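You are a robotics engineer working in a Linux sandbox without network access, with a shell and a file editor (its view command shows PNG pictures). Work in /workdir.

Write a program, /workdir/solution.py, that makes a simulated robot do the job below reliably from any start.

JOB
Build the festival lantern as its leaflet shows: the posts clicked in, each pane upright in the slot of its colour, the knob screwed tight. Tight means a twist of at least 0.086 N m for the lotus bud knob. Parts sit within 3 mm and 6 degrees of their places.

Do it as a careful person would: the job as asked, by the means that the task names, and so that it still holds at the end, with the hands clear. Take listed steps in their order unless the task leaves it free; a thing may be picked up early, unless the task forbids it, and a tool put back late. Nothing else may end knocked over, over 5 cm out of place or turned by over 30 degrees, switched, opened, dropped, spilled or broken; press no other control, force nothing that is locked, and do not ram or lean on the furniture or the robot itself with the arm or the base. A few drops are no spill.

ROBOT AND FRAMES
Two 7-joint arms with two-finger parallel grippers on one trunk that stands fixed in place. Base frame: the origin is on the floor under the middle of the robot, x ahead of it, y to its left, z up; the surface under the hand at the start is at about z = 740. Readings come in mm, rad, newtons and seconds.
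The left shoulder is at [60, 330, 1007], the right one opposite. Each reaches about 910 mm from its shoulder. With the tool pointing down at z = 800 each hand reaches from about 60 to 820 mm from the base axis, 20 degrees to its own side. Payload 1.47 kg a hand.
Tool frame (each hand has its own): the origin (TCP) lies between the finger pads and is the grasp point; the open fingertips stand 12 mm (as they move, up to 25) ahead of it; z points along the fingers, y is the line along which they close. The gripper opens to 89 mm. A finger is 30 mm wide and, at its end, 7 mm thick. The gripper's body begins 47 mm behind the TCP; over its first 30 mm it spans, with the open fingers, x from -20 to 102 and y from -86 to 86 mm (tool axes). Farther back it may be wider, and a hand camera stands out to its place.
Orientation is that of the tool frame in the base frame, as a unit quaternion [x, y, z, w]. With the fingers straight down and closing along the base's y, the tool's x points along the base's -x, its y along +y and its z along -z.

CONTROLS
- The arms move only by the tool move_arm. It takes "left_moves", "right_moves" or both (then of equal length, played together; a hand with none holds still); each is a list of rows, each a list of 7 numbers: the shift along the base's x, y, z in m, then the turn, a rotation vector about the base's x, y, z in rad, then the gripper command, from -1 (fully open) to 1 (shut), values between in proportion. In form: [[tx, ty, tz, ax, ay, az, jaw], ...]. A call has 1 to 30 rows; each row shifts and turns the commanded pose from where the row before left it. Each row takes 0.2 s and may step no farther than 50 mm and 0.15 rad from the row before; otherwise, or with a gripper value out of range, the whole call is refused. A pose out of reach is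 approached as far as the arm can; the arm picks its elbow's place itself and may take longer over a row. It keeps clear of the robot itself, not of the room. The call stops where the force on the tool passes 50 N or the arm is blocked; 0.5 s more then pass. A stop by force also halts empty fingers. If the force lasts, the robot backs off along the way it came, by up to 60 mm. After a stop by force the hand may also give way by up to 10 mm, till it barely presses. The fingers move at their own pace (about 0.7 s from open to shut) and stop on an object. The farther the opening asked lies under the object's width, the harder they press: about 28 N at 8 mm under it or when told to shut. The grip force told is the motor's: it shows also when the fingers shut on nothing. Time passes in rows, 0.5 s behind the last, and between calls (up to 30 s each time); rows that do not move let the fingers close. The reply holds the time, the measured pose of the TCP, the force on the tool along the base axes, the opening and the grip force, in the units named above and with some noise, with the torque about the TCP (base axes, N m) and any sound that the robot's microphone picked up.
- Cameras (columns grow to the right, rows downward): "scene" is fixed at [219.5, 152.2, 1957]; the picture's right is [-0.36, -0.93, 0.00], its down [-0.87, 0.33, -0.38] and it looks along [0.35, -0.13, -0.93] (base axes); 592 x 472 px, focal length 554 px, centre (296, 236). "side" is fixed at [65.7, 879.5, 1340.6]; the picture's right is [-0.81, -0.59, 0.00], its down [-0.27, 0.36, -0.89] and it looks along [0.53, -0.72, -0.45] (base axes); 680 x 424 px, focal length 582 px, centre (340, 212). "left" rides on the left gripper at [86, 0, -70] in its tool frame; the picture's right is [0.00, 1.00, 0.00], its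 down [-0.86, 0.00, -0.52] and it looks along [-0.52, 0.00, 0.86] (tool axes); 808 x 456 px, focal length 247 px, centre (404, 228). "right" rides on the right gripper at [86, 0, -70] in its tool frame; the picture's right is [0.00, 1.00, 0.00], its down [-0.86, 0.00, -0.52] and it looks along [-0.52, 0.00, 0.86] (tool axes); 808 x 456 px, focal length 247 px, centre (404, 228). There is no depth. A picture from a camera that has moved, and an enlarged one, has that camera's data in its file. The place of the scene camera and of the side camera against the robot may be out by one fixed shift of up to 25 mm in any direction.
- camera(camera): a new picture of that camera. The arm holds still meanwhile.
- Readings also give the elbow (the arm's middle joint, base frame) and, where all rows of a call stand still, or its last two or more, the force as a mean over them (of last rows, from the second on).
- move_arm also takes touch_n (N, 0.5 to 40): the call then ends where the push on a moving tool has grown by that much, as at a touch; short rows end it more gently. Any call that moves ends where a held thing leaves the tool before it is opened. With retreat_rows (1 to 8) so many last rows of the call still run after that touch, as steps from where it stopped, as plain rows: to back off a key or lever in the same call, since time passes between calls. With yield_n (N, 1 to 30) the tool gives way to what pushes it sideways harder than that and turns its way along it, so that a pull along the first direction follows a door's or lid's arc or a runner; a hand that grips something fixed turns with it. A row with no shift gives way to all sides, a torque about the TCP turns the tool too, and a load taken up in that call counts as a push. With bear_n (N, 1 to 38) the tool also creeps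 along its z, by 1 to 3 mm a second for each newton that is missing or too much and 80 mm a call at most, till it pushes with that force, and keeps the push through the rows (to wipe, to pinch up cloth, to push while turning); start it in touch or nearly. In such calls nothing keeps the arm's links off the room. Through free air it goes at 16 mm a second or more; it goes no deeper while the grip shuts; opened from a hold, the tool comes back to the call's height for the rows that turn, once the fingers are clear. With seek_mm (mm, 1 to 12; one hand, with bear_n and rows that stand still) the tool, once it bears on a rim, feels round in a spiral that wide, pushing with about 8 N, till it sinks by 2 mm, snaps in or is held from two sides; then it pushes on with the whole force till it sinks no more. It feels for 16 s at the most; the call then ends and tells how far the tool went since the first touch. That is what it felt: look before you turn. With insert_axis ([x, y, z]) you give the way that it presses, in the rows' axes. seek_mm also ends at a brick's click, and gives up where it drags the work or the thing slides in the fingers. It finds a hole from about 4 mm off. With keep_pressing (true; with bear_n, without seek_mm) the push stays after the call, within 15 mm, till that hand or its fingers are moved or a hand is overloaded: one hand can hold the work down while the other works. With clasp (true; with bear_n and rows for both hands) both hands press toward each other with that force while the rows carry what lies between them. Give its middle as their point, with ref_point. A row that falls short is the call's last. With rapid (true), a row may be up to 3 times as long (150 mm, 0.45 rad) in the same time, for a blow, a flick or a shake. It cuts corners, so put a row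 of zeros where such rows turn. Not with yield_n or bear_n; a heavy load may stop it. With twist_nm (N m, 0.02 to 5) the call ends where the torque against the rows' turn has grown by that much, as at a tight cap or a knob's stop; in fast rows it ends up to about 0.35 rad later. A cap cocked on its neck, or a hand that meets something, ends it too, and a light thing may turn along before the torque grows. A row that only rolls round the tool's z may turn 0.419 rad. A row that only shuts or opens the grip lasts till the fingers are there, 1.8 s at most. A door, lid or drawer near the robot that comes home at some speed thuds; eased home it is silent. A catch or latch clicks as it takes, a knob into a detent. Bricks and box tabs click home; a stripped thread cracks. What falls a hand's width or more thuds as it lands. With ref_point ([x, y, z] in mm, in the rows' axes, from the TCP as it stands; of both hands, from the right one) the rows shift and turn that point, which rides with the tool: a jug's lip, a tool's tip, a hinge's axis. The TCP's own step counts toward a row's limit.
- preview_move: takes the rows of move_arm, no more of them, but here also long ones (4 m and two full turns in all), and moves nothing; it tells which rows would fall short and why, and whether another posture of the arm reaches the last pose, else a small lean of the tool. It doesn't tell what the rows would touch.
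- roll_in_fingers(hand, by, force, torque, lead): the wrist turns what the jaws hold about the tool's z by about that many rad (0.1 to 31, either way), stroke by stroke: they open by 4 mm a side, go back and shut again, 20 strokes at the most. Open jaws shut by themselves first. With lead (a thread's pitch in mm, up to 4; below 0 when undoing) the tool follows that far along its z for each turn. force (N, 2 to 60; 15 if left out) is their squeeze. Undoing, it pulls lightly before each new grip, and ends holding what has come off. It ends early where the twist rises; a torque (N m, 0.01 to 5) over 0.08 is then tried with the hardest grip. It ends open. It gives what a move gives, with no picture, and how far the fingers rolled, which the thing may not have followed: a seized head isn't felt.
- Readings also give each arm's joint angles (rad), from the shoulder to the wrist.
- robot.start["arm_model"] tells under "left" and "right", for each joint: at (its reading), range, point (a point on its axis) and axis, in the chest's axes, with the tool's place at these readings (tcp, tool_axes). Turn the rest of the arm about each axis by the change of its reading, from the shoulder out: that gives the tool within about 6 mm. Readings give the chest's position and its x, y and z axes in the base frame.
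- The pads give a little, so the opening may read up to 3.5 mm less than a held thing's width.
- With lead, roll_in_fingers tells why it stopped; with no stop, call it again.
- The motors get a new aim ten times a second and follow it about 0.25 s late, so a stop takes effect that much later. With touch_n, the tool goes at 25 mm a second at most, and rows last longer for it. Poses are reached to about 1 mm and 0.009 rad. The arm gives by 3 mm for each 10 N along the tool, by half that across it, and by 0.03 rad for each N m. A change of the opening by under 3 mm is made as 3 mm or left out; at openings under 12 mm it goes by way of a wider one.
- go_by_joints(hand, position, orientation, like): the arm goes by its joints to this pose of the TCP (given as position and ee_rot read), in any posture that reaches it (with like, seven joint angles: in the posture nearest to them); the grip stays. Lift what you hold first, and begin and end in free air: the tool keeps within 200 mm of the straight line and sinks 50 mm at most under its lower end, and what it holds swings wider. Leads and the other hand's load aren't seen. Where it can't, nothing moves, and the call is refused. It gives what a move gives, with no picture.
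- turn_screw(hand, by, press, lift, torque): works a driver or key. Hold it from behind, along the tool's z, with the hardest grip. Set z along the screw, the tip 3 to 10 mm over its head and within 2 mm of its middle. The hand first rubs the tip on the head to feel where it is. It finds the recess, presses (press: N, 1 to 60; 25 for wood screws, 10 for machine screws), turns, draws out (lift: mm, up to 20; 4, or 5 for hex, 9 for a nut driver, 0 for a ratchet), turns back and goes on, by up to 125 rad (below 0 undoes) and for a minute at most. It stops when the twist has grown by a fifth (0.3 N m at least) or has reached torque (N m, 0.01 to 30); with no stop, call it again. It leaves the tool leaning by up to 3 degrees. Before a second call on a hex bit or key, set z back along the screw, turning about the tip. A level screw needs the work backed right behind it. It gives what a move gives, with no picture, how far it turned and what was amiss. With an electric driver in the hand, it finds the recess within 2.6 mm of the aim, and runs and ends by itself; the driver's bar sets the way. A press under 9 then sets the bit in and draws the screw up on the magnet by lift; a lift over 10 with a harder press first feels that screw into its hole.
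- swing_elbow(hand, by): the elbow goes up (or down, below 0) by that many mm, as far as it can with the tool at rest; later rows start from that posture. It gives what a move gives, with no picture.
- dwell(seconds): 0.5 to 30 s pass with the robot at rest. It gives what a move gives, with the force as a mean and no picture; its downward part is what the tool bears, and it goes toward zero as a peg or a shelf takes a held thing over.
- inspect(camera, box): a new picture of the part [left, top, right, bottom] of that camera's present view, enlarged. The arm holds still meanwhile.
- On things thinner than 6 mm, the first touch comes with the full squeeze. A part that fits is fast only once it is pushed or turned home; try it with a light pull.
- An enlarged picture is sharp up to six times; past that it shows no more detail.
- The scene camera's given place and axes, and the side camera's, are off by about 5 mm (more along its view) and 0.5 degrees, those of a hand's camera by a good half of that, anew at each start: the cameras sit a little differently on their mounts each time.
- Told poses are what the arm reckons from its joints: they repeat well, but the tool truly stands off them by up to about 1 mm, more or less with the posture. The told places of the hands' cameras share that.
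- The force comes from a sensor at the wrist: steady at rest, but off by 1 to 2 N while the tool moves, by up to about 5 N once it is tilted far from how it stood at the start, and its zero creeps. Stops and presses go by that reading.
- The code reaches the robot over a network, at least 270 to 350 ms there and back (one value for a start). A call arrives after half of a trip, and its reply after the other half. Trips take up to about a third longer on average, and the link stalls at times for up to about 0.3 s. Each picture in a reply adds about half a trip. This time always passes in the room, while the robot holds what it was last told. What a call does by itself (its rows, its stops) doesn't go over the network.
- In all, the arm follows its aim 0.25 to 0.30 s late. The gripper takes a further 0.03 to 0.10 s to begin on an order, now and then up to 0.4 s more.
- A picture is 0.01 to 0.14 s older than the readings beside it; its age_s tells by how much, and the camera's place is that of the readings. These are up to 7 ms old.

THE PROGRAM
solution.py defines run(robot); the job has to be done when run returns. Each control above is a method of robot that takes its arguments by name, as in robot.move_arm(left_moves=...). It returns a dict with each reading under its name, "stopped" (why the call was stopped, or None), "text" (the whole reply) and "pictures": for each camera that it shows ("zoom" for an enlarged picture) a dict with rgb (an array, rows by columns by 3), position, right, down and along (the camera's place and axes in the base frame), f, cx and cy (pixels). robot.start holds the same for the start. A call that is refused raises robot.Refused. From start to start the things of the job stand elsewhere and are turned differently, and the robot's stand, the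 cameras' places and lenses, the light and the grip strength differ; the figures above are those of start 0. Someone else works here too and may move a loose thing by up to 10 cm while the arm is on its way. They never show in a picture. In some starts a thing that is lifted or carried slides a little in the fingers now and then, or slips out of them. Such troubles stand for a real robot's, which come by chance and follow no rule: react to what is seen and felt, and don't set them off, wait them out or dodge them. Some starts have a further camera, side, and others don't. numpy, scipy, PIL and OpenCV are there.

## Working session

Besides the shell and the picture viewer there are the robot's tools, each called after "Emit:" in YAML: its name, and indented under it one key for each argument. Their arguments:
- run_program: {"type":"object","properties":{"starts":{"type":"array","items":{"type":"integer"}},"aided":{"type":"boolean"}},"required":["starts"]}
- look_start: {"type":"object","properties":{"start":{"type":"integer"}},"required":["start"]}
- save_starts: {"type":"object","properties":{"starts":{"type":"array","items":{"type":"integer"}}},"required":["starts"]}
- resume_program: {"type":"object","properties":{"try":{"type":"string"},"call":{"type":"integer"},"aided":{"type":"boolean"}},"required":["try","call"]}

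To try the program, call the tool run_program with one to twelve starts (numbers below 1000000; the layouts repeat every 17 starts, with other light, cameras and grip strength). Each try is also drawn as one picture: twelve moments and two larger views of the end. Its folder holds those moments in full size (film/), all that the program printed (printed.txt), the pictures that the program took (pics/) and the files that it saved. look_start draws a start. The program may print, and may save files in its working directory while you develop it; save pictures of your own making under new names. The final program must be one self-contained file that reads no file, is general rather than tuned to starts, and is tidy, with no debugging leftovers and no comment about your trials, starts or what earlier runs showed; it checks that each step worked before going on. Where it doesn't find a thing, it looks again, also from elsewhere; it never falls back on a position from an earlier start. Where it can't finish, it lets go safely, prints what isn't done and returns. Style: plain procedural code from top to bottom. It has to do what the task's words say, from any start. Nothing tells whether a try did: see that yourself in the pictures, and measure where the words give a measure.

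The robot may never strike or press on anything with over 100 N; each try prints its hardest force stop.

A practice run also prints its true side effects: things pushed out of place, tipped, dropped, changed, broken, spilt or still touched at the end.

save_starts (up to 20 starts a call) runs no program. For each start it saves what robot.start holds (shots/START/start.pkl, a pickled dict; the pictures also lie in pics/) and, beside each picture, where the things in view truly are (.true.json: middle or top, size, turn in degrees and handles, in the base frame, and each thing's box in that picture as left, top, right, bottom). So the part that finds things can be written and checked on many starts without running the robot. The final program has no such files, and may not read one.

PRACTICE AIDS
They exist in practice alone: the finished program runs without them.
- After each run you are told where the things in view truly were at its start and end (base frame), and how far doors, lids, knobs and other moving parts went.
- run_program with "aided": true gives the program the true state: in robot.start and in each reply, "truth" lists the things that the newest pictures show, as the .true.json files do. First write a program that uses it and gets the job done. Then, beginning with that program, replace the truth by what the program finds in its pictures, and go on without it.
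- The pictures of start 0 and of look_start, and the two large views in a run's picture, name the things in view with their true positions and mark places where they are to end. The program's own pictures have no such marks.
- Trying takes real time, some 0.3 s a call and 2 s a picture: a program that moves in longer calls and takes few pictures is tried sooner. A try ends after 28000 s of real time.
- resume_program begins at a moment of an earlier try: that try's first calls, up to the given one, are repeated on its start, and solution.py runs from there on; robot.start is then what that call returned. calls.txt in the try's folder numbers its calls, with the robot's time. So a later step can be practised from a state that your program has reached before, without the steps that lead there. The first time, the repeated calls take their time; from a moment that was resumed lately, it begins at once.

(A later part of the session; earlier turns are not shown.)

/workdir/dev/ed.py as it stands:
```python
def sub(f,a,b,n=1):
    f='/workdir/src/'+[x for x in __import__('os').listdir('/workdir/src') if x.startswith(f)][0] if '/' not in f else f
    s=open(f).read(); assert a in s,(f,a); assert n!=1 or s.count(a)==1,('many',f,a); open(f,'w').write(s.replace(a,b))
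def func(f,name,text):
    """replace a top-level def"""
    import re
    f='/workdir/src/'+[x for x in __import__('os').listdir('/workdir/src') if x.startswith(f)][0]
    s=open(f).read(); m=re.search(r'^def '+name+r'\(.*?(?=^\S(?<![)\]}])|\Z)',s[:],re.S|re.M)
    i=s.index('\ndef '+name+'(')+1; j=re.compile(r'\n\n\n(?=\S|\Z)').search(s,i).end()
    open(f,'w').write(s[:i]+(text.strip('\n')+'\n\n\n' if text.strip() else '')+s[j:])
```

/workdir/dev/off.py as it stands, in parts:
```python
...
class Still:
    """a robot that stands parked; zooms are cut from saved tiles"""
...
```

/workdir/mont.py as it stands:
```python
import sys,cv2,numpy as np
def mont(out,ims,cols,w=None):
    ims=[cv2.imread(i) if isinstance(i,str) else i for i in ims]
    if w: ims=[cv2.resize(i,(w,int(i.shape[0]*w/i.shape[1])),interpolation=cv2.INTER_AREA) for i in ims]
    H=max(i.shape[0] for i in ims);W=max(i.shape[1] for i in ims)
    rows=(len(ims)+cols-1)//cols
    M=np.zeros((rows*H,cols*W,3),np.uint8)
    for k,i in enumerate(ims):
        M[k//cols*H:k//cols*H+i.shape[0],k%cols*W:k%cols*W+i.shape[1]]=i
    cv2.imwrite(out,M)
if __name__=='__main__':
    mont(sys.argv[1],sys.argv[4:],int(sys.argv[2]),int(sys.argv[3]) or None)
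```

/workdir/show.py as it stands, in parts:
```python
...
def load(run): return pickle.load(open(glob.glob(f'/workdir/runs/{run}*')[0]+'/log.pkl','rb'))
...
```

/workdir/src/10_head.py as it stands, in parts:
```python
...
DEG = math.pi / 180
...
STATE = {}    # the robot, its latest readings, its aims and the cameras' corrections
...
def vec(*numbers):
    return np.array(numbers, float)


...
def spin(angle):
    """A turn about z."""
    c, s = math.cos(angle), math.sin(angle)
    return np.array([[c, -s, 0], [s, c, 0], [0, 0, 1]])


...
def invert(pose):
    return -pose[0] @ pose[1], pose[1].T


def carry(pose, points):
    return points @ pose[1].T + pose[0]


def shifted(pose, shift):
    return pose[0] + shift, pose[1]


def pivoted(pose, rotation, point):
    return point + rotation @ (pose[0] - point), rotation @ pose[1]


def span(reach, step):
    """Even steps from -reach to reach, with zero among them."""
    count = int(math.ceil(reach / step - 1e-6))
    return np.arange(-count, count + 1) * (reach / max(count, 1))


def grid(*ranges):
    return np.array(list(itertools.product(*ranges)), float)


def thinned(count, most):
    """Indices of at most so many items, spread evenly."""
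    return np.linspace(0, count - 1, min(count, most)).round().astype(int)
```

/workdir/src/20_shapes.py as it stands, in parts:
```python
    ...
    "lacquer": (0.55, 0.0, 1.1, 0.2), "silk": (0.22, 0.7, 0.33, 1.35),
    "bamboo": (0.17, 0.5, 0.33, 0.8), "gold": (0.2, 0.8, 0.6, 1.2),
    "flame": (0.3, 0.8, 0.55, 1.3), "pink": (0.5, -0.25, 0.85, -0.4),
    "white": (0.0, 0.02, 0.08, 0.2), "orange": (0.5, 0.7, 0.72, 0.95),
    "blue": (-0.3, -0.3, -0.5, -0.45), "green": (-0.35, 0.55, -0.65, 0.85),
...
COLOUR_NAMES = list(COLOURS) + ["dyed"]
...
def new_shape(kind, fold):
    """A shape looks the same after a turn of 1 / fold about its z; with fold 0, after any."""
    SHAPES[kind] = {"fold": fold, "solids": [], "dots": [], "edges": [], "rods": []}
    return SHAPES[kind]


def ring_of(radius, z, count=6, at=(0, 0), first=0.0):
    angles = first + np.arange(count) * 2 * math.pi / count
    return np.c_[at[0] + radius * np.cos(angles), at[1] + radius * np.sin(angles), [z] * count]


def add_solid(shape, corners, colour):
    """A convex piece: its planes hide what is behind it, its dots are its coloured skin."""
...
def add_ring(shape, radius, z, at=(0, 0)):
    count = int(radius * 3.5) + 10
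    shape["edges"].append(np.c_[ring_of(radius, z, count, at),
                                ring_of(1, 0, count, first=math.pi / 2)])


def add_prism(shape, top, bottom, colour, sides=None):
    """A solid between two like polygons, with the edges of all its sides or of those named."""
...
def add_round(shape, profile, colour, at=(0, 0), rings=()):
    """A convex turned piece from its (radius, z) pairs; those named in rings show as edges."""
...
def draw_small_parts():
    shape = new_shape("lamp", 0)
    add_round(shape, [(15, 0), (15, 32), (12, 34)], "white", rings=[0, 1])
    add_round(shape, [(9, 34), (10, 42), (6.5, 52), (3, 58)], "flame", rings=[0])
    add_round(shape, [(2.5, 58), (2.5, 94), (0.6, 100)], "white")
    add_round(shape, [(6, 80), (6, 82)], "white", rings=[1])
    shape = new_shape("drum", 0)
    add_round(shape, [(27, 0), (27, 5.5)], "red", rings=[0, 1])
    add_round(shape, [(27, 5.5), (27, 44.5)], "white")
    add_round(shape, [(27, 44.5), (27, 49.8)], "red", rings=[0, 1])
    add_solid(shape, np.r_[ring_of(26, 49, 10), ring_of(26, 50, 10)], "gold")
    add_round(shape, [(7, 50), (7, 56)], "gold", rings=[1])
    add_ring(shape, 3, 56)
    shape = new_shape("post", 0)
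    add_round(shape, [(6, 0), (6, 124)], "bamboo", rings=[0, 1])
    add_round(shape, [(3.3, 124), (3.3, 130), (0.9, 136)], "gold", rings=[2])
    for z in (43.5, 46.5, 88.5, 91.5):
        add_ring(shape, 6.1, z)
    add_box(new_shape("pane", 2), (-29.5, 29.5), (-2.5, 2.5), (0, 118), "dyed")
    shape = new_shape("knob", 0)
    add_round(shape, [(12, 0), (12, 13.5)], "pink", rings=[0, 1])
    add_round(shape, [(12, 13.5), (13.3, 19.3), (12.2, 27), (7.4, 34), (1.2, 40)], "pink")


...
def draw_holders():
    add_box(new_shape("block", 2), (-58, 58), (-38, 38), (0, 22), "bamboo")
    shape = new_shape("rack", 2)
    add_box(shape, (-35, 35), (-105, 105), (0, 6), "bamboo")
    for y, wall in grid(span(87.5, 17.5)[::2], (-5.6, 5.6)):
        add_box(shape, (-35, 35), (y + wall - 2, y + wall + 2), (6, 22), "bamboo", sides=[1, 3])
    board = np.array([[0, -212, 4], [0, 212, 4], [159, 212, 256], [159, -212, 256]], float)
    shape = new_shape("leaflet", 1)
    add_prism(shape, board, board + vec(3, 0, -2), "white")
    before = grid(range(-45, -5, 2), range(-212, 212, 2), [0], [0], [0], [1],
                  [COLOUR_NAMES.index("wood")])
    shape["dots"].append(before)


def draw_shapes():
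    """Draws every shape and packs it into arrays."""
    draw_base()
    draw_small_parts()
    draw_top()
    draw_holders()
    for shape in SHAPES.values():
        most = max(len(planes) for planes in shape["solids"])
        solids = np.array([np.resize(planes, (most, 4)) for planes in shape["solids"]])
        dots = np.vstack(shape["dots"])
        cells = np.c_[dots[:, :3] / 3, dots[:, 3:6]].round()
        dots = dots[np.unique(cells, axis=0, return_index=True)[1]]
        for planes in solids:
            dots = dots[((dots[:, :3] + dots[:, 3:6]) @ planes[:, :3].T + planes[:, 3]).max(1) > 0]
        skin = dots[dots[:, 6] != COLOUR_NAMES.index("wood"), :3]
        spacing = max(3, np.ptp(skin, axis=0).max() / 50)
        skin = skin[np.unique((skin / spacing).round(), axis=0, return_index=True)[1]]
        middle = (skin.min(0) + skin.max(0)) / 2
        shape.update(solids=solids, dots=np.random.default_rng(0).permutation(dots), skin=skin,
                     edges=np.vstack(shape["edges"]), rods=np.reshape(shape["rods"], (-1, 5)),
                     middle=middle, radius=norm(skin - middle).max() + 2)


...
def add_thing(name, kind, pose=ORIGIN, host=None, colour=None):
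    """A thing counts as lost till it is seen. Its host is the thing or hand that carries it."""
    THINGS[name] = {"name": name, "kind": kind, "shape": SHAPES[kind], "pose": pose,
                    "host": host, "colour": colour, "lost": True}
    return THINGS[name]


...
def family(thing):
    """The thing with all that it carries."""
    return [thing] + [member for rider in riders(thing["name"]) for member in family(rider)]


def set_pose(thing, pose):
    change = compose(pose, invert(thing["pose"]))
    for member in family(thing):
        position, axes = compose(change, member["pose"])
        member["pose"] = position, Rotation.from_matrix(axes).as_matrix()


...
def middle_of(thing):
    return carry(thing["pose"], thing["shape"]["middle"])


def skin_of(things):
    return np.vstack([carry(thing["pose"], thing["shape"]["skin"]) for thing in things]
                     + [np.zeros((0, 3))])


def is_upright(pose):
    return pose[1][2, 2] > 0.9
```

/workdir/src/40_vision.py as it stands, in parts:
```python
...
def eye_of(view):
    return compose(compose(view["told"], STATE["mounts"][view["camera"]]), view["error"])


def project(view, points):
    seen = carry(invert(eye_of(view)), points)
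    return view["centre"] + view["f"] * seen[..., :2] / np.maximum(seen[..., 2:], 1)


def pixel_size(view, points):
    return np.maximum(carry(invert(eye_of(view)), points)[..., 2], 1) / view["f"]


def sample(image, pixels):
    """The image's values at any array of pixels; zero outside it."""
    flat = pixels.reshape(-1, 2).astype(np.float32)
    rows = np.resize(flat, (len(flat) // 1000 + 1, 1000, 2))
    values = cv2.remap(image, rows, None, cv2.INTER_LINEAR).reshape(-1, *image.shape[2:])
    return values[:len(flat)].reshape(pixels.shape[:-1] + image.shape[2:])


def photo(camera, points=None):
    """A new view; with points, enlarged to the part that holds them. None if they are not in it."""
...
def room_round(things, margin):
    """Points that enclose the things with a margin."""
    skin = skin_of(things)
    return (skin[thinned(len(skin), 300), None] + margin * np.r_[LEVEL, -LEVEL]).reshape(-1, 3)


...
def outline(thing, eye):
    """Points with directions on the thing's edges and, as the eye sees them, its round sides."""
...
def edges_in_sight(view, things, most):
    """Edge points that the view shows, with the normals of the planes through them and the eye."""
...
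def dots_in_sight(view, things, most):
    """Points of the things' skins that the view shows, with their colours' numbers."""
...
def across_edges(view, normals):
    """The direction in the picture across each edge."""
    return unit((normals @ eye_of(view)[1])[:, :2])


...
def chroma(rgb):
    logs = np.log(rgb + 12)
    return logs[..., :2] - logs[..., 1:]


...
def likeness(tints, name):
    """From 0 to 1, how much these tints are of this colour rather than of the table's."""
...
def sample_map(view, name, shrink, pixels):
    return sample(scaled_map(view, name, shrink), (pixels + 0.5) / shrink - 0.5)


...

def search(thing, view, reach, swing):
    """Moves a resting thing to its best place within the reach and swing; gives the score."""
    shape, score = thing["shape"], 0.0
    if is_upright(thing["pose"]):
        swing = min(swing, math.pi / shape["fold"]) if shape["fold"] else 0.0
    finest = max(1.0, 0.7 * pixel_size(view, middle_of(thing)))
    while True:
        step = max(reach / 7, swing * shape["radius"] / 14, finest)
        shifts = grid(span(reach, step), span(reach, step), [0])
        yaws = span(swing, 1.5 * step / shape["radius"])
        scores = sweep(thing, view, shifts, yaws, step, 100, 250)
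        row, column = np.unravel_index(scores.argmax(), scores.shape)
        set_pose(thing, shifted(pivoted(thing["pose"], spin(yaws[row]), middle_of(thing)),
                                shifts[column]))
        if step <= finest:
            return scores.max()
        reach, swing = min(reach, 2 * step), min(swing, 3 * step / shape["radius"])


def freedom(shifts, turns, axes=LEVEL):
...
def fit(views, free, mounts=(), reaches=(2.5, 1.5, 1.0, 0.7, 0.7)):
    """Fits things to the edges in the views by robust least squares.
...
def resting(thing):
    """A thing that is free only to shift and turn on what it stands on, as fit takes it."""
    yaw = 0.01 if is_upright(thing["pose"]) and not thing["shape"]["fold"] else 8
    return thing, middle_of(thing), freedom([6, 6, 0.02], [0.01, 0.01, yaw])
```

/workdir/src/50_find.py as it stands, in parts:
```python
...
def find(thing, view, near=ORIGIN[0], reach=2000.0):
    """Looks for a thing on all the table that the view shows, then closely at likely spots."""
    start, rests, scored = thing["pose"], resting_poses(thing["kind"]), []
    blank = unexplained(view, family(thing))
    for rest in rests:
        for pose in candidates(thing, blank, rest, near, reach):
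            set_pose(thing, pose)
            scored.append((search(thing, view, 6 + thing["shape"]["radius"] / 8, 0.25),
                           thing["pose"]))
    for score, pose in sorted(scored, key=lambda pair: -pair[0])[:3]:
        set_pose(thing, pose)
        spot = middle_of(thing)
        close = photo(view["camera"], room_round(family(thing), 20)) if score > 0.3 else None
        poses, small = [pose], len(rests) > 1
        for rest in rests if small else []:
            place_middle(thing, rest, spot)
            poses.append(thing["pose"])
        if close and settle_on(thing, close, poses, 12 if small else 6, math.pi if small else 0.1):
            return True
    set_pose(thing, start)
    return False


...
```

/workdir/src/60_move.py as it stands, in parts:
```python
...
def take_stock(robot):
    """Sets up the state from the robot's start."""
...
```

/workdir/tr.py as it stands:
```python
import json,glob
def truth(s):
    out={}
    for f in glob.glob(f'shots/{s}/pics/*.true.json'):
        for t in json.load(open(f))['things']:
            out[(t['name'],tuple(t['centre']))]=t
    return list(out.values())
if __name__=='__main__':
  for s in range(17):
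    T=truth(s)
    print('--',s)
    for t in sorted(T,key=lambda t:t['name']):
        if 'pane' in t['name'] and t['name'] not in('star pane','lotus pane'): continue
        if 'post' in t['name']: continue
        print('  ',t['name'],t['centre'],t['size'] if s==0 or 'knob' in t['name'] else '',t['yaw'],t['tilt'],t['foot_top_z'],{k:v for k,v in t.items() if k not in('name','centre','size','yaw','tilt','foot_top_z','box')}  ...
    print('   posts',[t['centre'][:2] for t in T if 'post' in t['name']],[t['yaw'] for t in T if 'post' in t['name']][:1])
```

View /workdir/v/a.png

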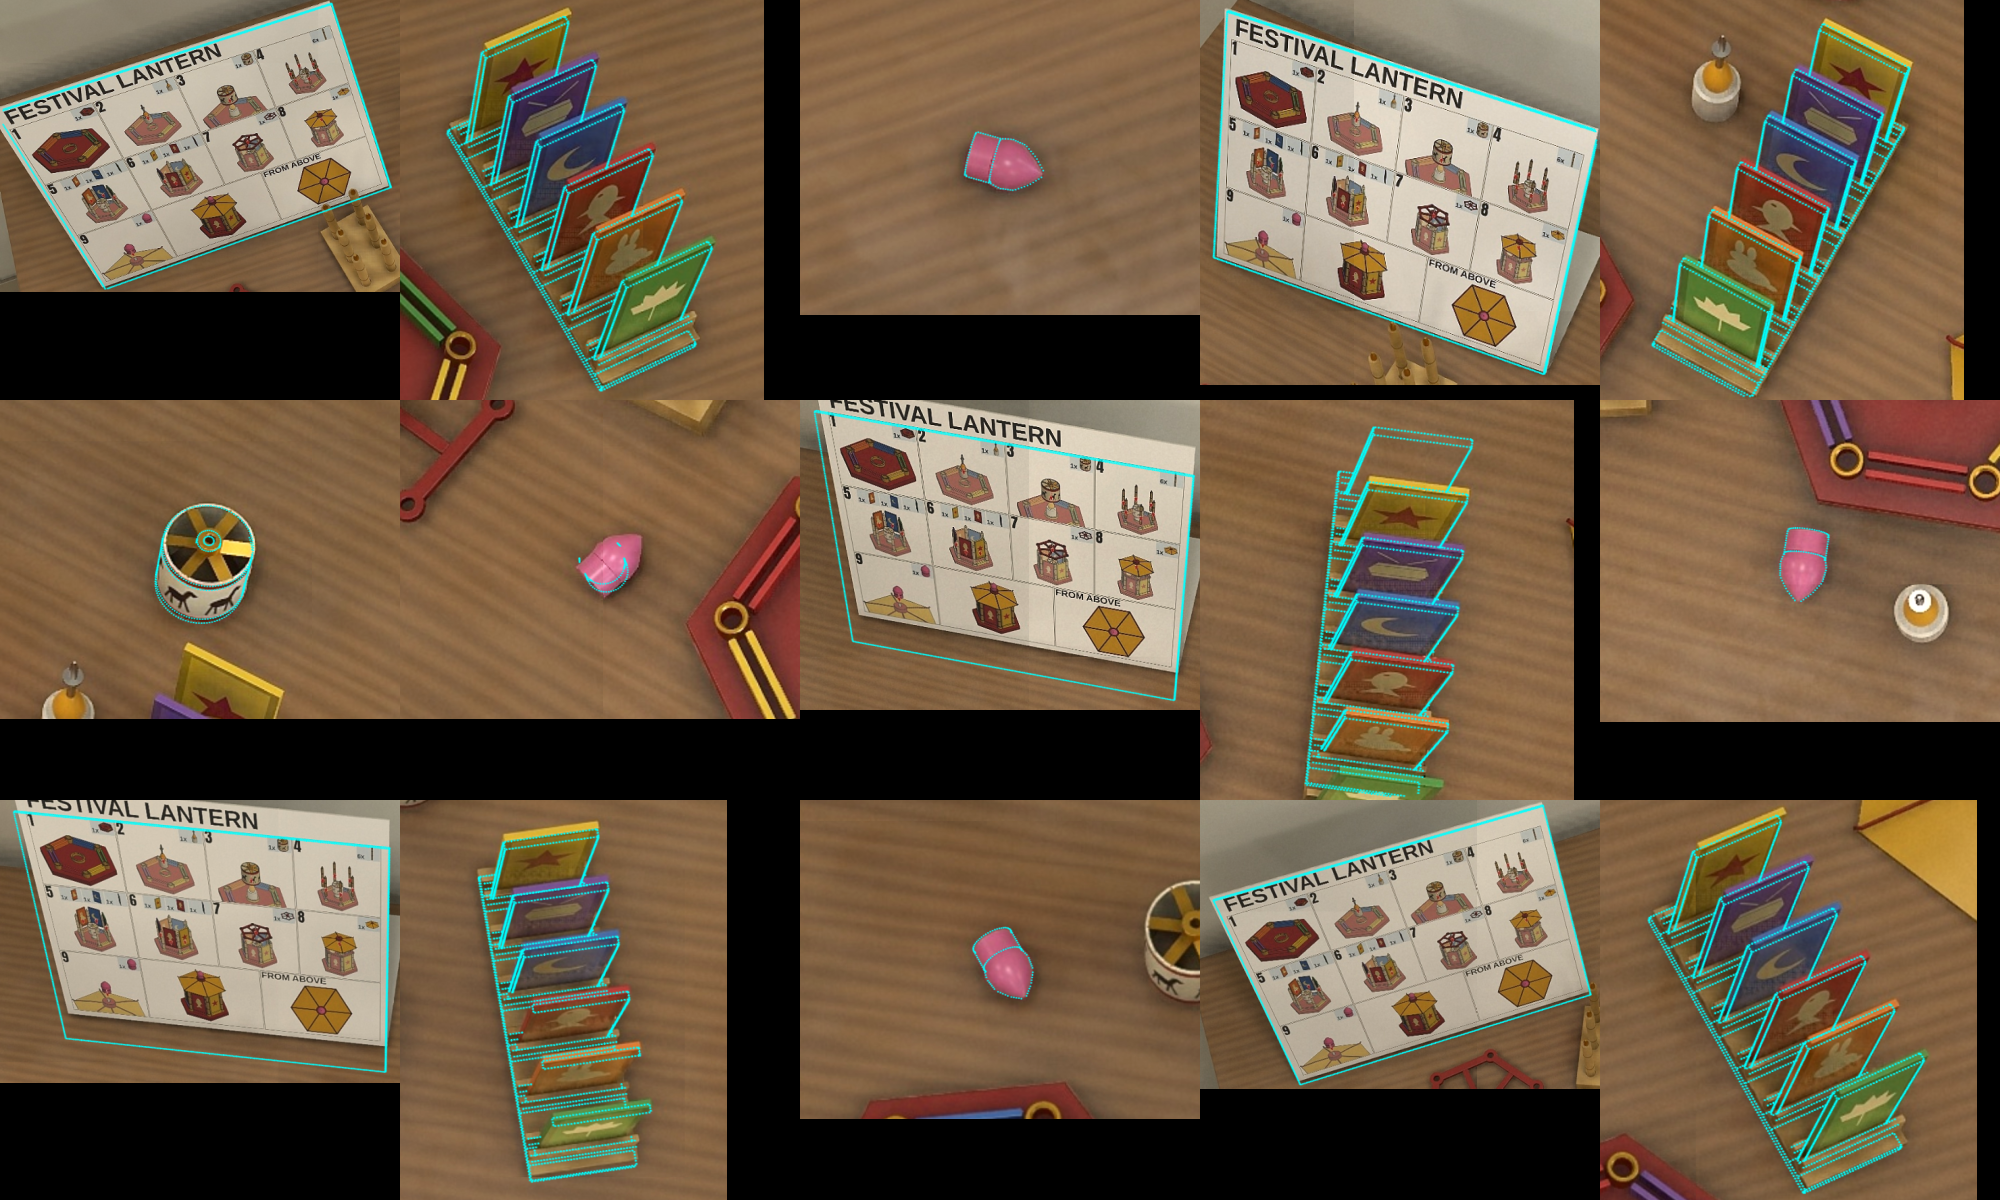

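```bash
cd /workdir
python3 - <<'E'
exec(open('/workdir/dev/ed.py').read())
func('40','sweep','''
def surround(view, things, margin):
    """Points that the view shows just outside the things' outline."""
    skin, eye = skin_of(things), eye_of(view)
    seen = carry(invert(eye), skin[thinned(len(skin), 400)])
    depth = max(seen[:, 2].mean(), 1)
    flat = seen[:, :2] / np.maximum(seen[:, 2:], 1) * depth
    around = ring_of(1, 0, 24)[:, :2]
    farthest = flat[(around @ flat.T).argmax(1)] + margin * around
    farthest = np.r_[farthest, (farthest + np.roll(farthest, 1, 0)) / 2]
    return carry(eye, np.c_[farthest, np.full(48, depth)])


def sweep(thing, view, shifts, yaws, step, most_dots, most_edges=0):
    """Scores the thing at each level shift and each turn about the upright through its middle."""
    members, start, middle = family(thing), thing["pose"], middle_of(thing)
    shrink = max(1, int(step / pixel_size(view, middle)))
    scores = np.zeros((len(yaws), len(shifts)))
    for row, yaw in zip(scores, yaws):
        set_pose(thing, pivoted(start, spin(yaw), middle))
        dots, colours = dots_in_sight(view, members, most_dots)
        for colour in set(colours):
            pixels = project(view, dots[colours == colour] + shifts[:, None])
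            row += sample_map(view, COLOUR_NAMES[colour], shrink, pixels).sum(1) / (len(dots) + 5)
        pixels = project(view, surround(view, members, 3 + step) + shifts[:, None])
        row += 0.4 * (sample_map(view, "wood", shrink, pixels).mean(1) - 1)
        if most_edges:
            points, normals = edges_in_sight(view, members, most_edges)
            x, y = across_edges(view, normals).T
            field = sample_map(view, "edges", shrink, project(view, points + shifts[:, None]))
            row += (field * np.c_[x * x - y * y, 2 * x * y]).sum((1, 2)) / (len(points) + 10)
    set_pose(thing, start)
    return scores
''')
func('40','search','''
def search(thing, view, reach, swing):
    """Moves a resting thing to its best place within the reach and swing; gives the score."""
    radius, fold = thing["shape"]["radius"], thing["shape"]["fold"]
    if is_upright(thing["pose"]):
        swing = min(swing, math.pi / fold) if fold else 0.0
    finest = max(1.0, 0.7 * pixel_size(view, middle_of(thing)))
    while True:
        step = max(reach / 11, swing * radius / 28, finest)
        shifts = grid(span(reach, step), span(reach, step), [0])
        yaws = span(swing, 2 * step / radius)
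        scores = sweep(thing, view, shifts, yaws, step, 150, 250)
        row, column = np.unravel_index(scores.argmax(), scores.shape)
        set_pose(thing, shifted(pivoted(thing["pose"], spin(yaws[row]), middle_of(thing)),
                                shifts[column]))
        if step <= finest:
            return scores.max()
        reach, swing = min(reach, 2 * step), min(swing, 4 * step / radius)
''')
sub('50','6 + thing["shape"]["radius"] / 8, 0.25','thing["shape"]["radius"] / 3, 0.2')
sub('20','''    shape = new_shape("leaflet", 1)
    add_prism(shape, board, board + vec(3, 0, -2), "white")
    before = grid(range(-45, -5, 2), range(-212, 212, 2), [0], [0], [0], [1],
                  [COLOUR_NAMES.index("wood")])
    shape["dots"].append(before)
''','''    add_prism(new_shape("leaflet", 1), board, board + vec(3, 0, -2), "white")
''')
sub('20','''        skin = dots[dots[:, 6] != COLOUR_NAMES.index("wood"), :3]
        spacing = max(3, np.ptp(skin, axis=0).max() / 50)
        skin = skin[np.unique((skin / spacing).round(), axis=0, return_index=True)[1]]
''','''        spacing = max(3, np.ptp(dots[:, :3], axis=0).max() / 50)
        skin = dots[np.unique((dots[:, :3] / spacing).round(), axis=0, return_index=True)[1], :3]
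''')
E
cat > dev/t3.py <<'E'
exec(open('/workdir/dev/off.py').read())
S={}
for s in range(9):
    take_stock(Still(pickle.load(open(f'data/parked{s}.pkl','rb')))); v=STATE['first views']['scene']
    for T in truth(s):
        k=T['name'].split()[-1]
        if T['name'] not in('shadow drum','lantern lamp','lantern base','top frame','lantern roof'): continue
        t=add_thing(k,k,(vec(*T['centre'][:2],740),spin(T['yaw']*DEG))); z=photo('scene',room_round([t],25)); search(t,z,20,.6); fit([z],[resting(t)])
        P,c=dots_in_sight(z,[t],400); rgb=sample(z['rgb'],project(z,P))
        for q in set(c): S.setdefault((k,COLOUR_NAMES[q]),[]).append(rgb[c==q])
for k,v in S.items():
    v=np.vstack(v); t=chroma(v); print(k,len(v),np.percentile(t[:,0],[10,50,90]),np.percentile(t[:,1],[10,50,90]),np.percentile(v[:,1],[10,50,90]).round(),likeness(t,k[1]).mean().round(2))
E
python3 dev/t3.py & python3 dev/t1.py "range(0,9,2)"; wait
```

```text
0 13 leaflet [807,307] .18 .65|base [-4,-2] .59 .63|roof [5,-7] .45 .81|frame [-2,-1] .50 .46|rack [716,-236] .65 .56|block [643,164] .67 .58|drum!! [-845,15] .00 .00|lamp [3,-2] .41 .55|knobL [404,46] .79 .82
2 12 leaflet [835,289] .41 .69|base [0,-4] .64 .62|roof [-4,0] .41 .78|frame [2,1] .53 .45|rack [663,-162] .58 .60|block [652,188] .46 .58|drum [2,1] .56 .27|lamp [4,3] .62 .56|knobL [503,155] .75 .81
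('base', 'lacquer') 2230 [0.5  0.7  0.81] [0.07 0.12 0.3 ] [40. 53. 65.] 0.79
('base', 'gold') 458 [0.26 0.51 0.93] [0.08 0.66 1.  ] [ 18.  51. 140.] 0.45
('base', 'dyed') 912 [-0.27  0.34  0.83] [-0.45  0.12  0.84] [ 27.  60. 132.] 0.68
('lamp', 'flame') 945 [0.25 0.34 0.38] [0.53 0.95 1.22] [106. 124. 144.] 0.73
('lamp', 'white') 2205 [0.06 0.11 0.23] [0.11 0.17 0.32] [ 81. 132. 189.] 0.6
('drum', 'gold') 252 [0.07 0.28 0.45] [0.17 0.9  1.58] [ 55. 107. 210.] 0.46
('drum', 'red') 1769 [0.09 0.23 0.39] [0.16 0.4  1.06] [ 35.  82. 167.] 0.09
('drum', 'white') 1247 [0.09 0.13 0.28] [0.16 0.23 0.36] [ 43. 124. 157.] 0.44
('frame', 'lacquer') 3496 [0.49 0.79 0.93] [0.12 0.2  0.35] [24. 47. 57.] 0.7
('frame', 'white') 104 [0.01 0.06 0.23] [0.05 0.08 0.12] [100. 155. 195.] 0.73
('roof', 'lacquer') 217 [0.65 0.87 0.92] [0.11 0.18 1.  ] [38. 49. 54.] 0.67
('roof', 'silk') 3383 [0.24 0.27 0.31] [0.67 0.96 1.19] [123. 147. 167.] 0.86
4 12 leaflet [952,304] .40 .65|base [12,0] .63 .69|roof [-4,1] .57 .77|frame [-2,0] .51 .45|rack [699,-216] .68 .42|block [610,196] .42 .52|drum!! [-488,163] .00 .00|lamp [-7,2] .43 .53|knobL [498,35] .77 .83
6 12 leaflet [961,314] .26 .67|base [8,7] .38 .66|roof [-1,3] .28 .74|frame [0,0] .44 .42|rack [617,-157] .56 .33|block [683,271] .47 .63|drum!! [-784,32] .00 .00|lamp [0,5] .45 .51|knobL [761,66] .79 .83
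8 12 leaflet [914,358] .29 .65|base [-2,-2] .45 .60|roof [-1,3] .23 .72|frame [0,-1] .47 .41|rack [656,-186] .49 .51|block [736,159] .38 .55|drum!! [-833,49] .00 .00|lamp [6,0] .34 .52|knobL [521,356] .82 .81
```

```bash
cd /workdir
python3 - <<'E'
exec(open('/workdir/dev/ed.py').read())
sub('20','''    add_round(shape, [(27, 0), (27, 5.5)], "red", rings=[0, 1])
    add_round(shape, [(27, 5.5), (27, 44.5)], "white")
    add_round(shape, [(27, 44.5), (27, 49.8)], "red", rings=[0, 1])
    add_solid(shape, np.r_[ring_of(26, 49, 10), ring_of(26, 50, 10)], "gold")
    add_round(shape, [(7, 50), (7, 56)], "gold", rings=[1])
    add_ring(shape, 3, 56)
''','''    add_round(shape, [(27, 0), (27, 48)], "white", rings=[0])
    add_round(shape, [(27, 48), (27, 50)], "gold", rings=[1])
    add_round(shape, [(7, 50), (7, 56)], "gold", rings=[1])
    for radius, z in ((27, 5.5), (27, 44.5), (3, 56)):
        add_ring(shape, radius, z)
''')
sub('20','"white": (0.0, 0.02, 0.08, 0.2)','"white": (0.02, 0.04, 0.11, 0.2)')
sub('20','"gold": (0.2, 0.8, 0.6, 1.2)','"gold": (0.22, 0.85, 0.45, 1.45)')
E
python3 dev/t1.py "range(0,9,2)" > /tmp/a & python3 dev/t1.py "range(1,9,2)" drum lamp base roof frame >/tmp/b; wait; sort -n /tmp/a /tmp/b | cut -d'|' -f1,5-
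```

```text
0 13 leaflet [807,307] .18 .66|rack [716,-236] .65 .56|block [643,164] .67 .59|drum [2,0] .66 .39|lamp [3,-2] .41 .57|knobL [404,46] .79 .82
1 13 leaflet [942,194] .82 .64|rack [680,-302] .52 .55|block [631,81] .50 .61|drum [7,-2] .73 .48|lamp [4,0] .41 .58|knobL [769,64] .54 .86
2 14 leaflet [835,289] .41 .70|rack [663,-162] .58 .60|block [652,188] .46 .58|drum [2,1] .57 .43|lamp [4,3] .62 .58|knobL [503,155] .75 .81
3 12 leaflet [923,257] .56 .60|rack [647,-238] .64 .51|block [607,142] .60 .62|drum [7,-8] .56 .41|lamp [8,-6] .52 .61|knobL [787,76] .26 .84
4 13 leaflet [952,304] .40 .66|rack [699,-216] .68 .42|block [610,196] .42 .52|drum [-4,1] .69 .41|lamp [-7,2] .43 .54|knobL [498,35] .77 .83
5 13 leaflet [967,237] .55 .65|rack [690,-243] .50 .47|block [656,111] .60 .57|drum [0,2] .72 .39|lamp [-1,0] .48 .65|knobL [740,246] .90 .80
6 12 leaflet [961,314] .26 .68|rack [617,-157] .56 .33|block [683,271] .47 .65|drum [2,1] .55 .36|lamp [0,5] .45 .52|knobL [761,66] .79 .83
7 13 leaflet [933,261] .18 .67|rack [665,-180] .49 .49|block [719,232] .55 .59|drum [9,2] .61 .51|lamp [6,1] .41 .58|knobL [495,305] .84 .85
8 13 leaflet [914,358] .29 .66|rack [656,-186] .49 .51|block [736,159] .38 .55|drum [6,-3] .53 .38|lamp [6,0] .34 .55|knobL [521,356] .82 .81
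```

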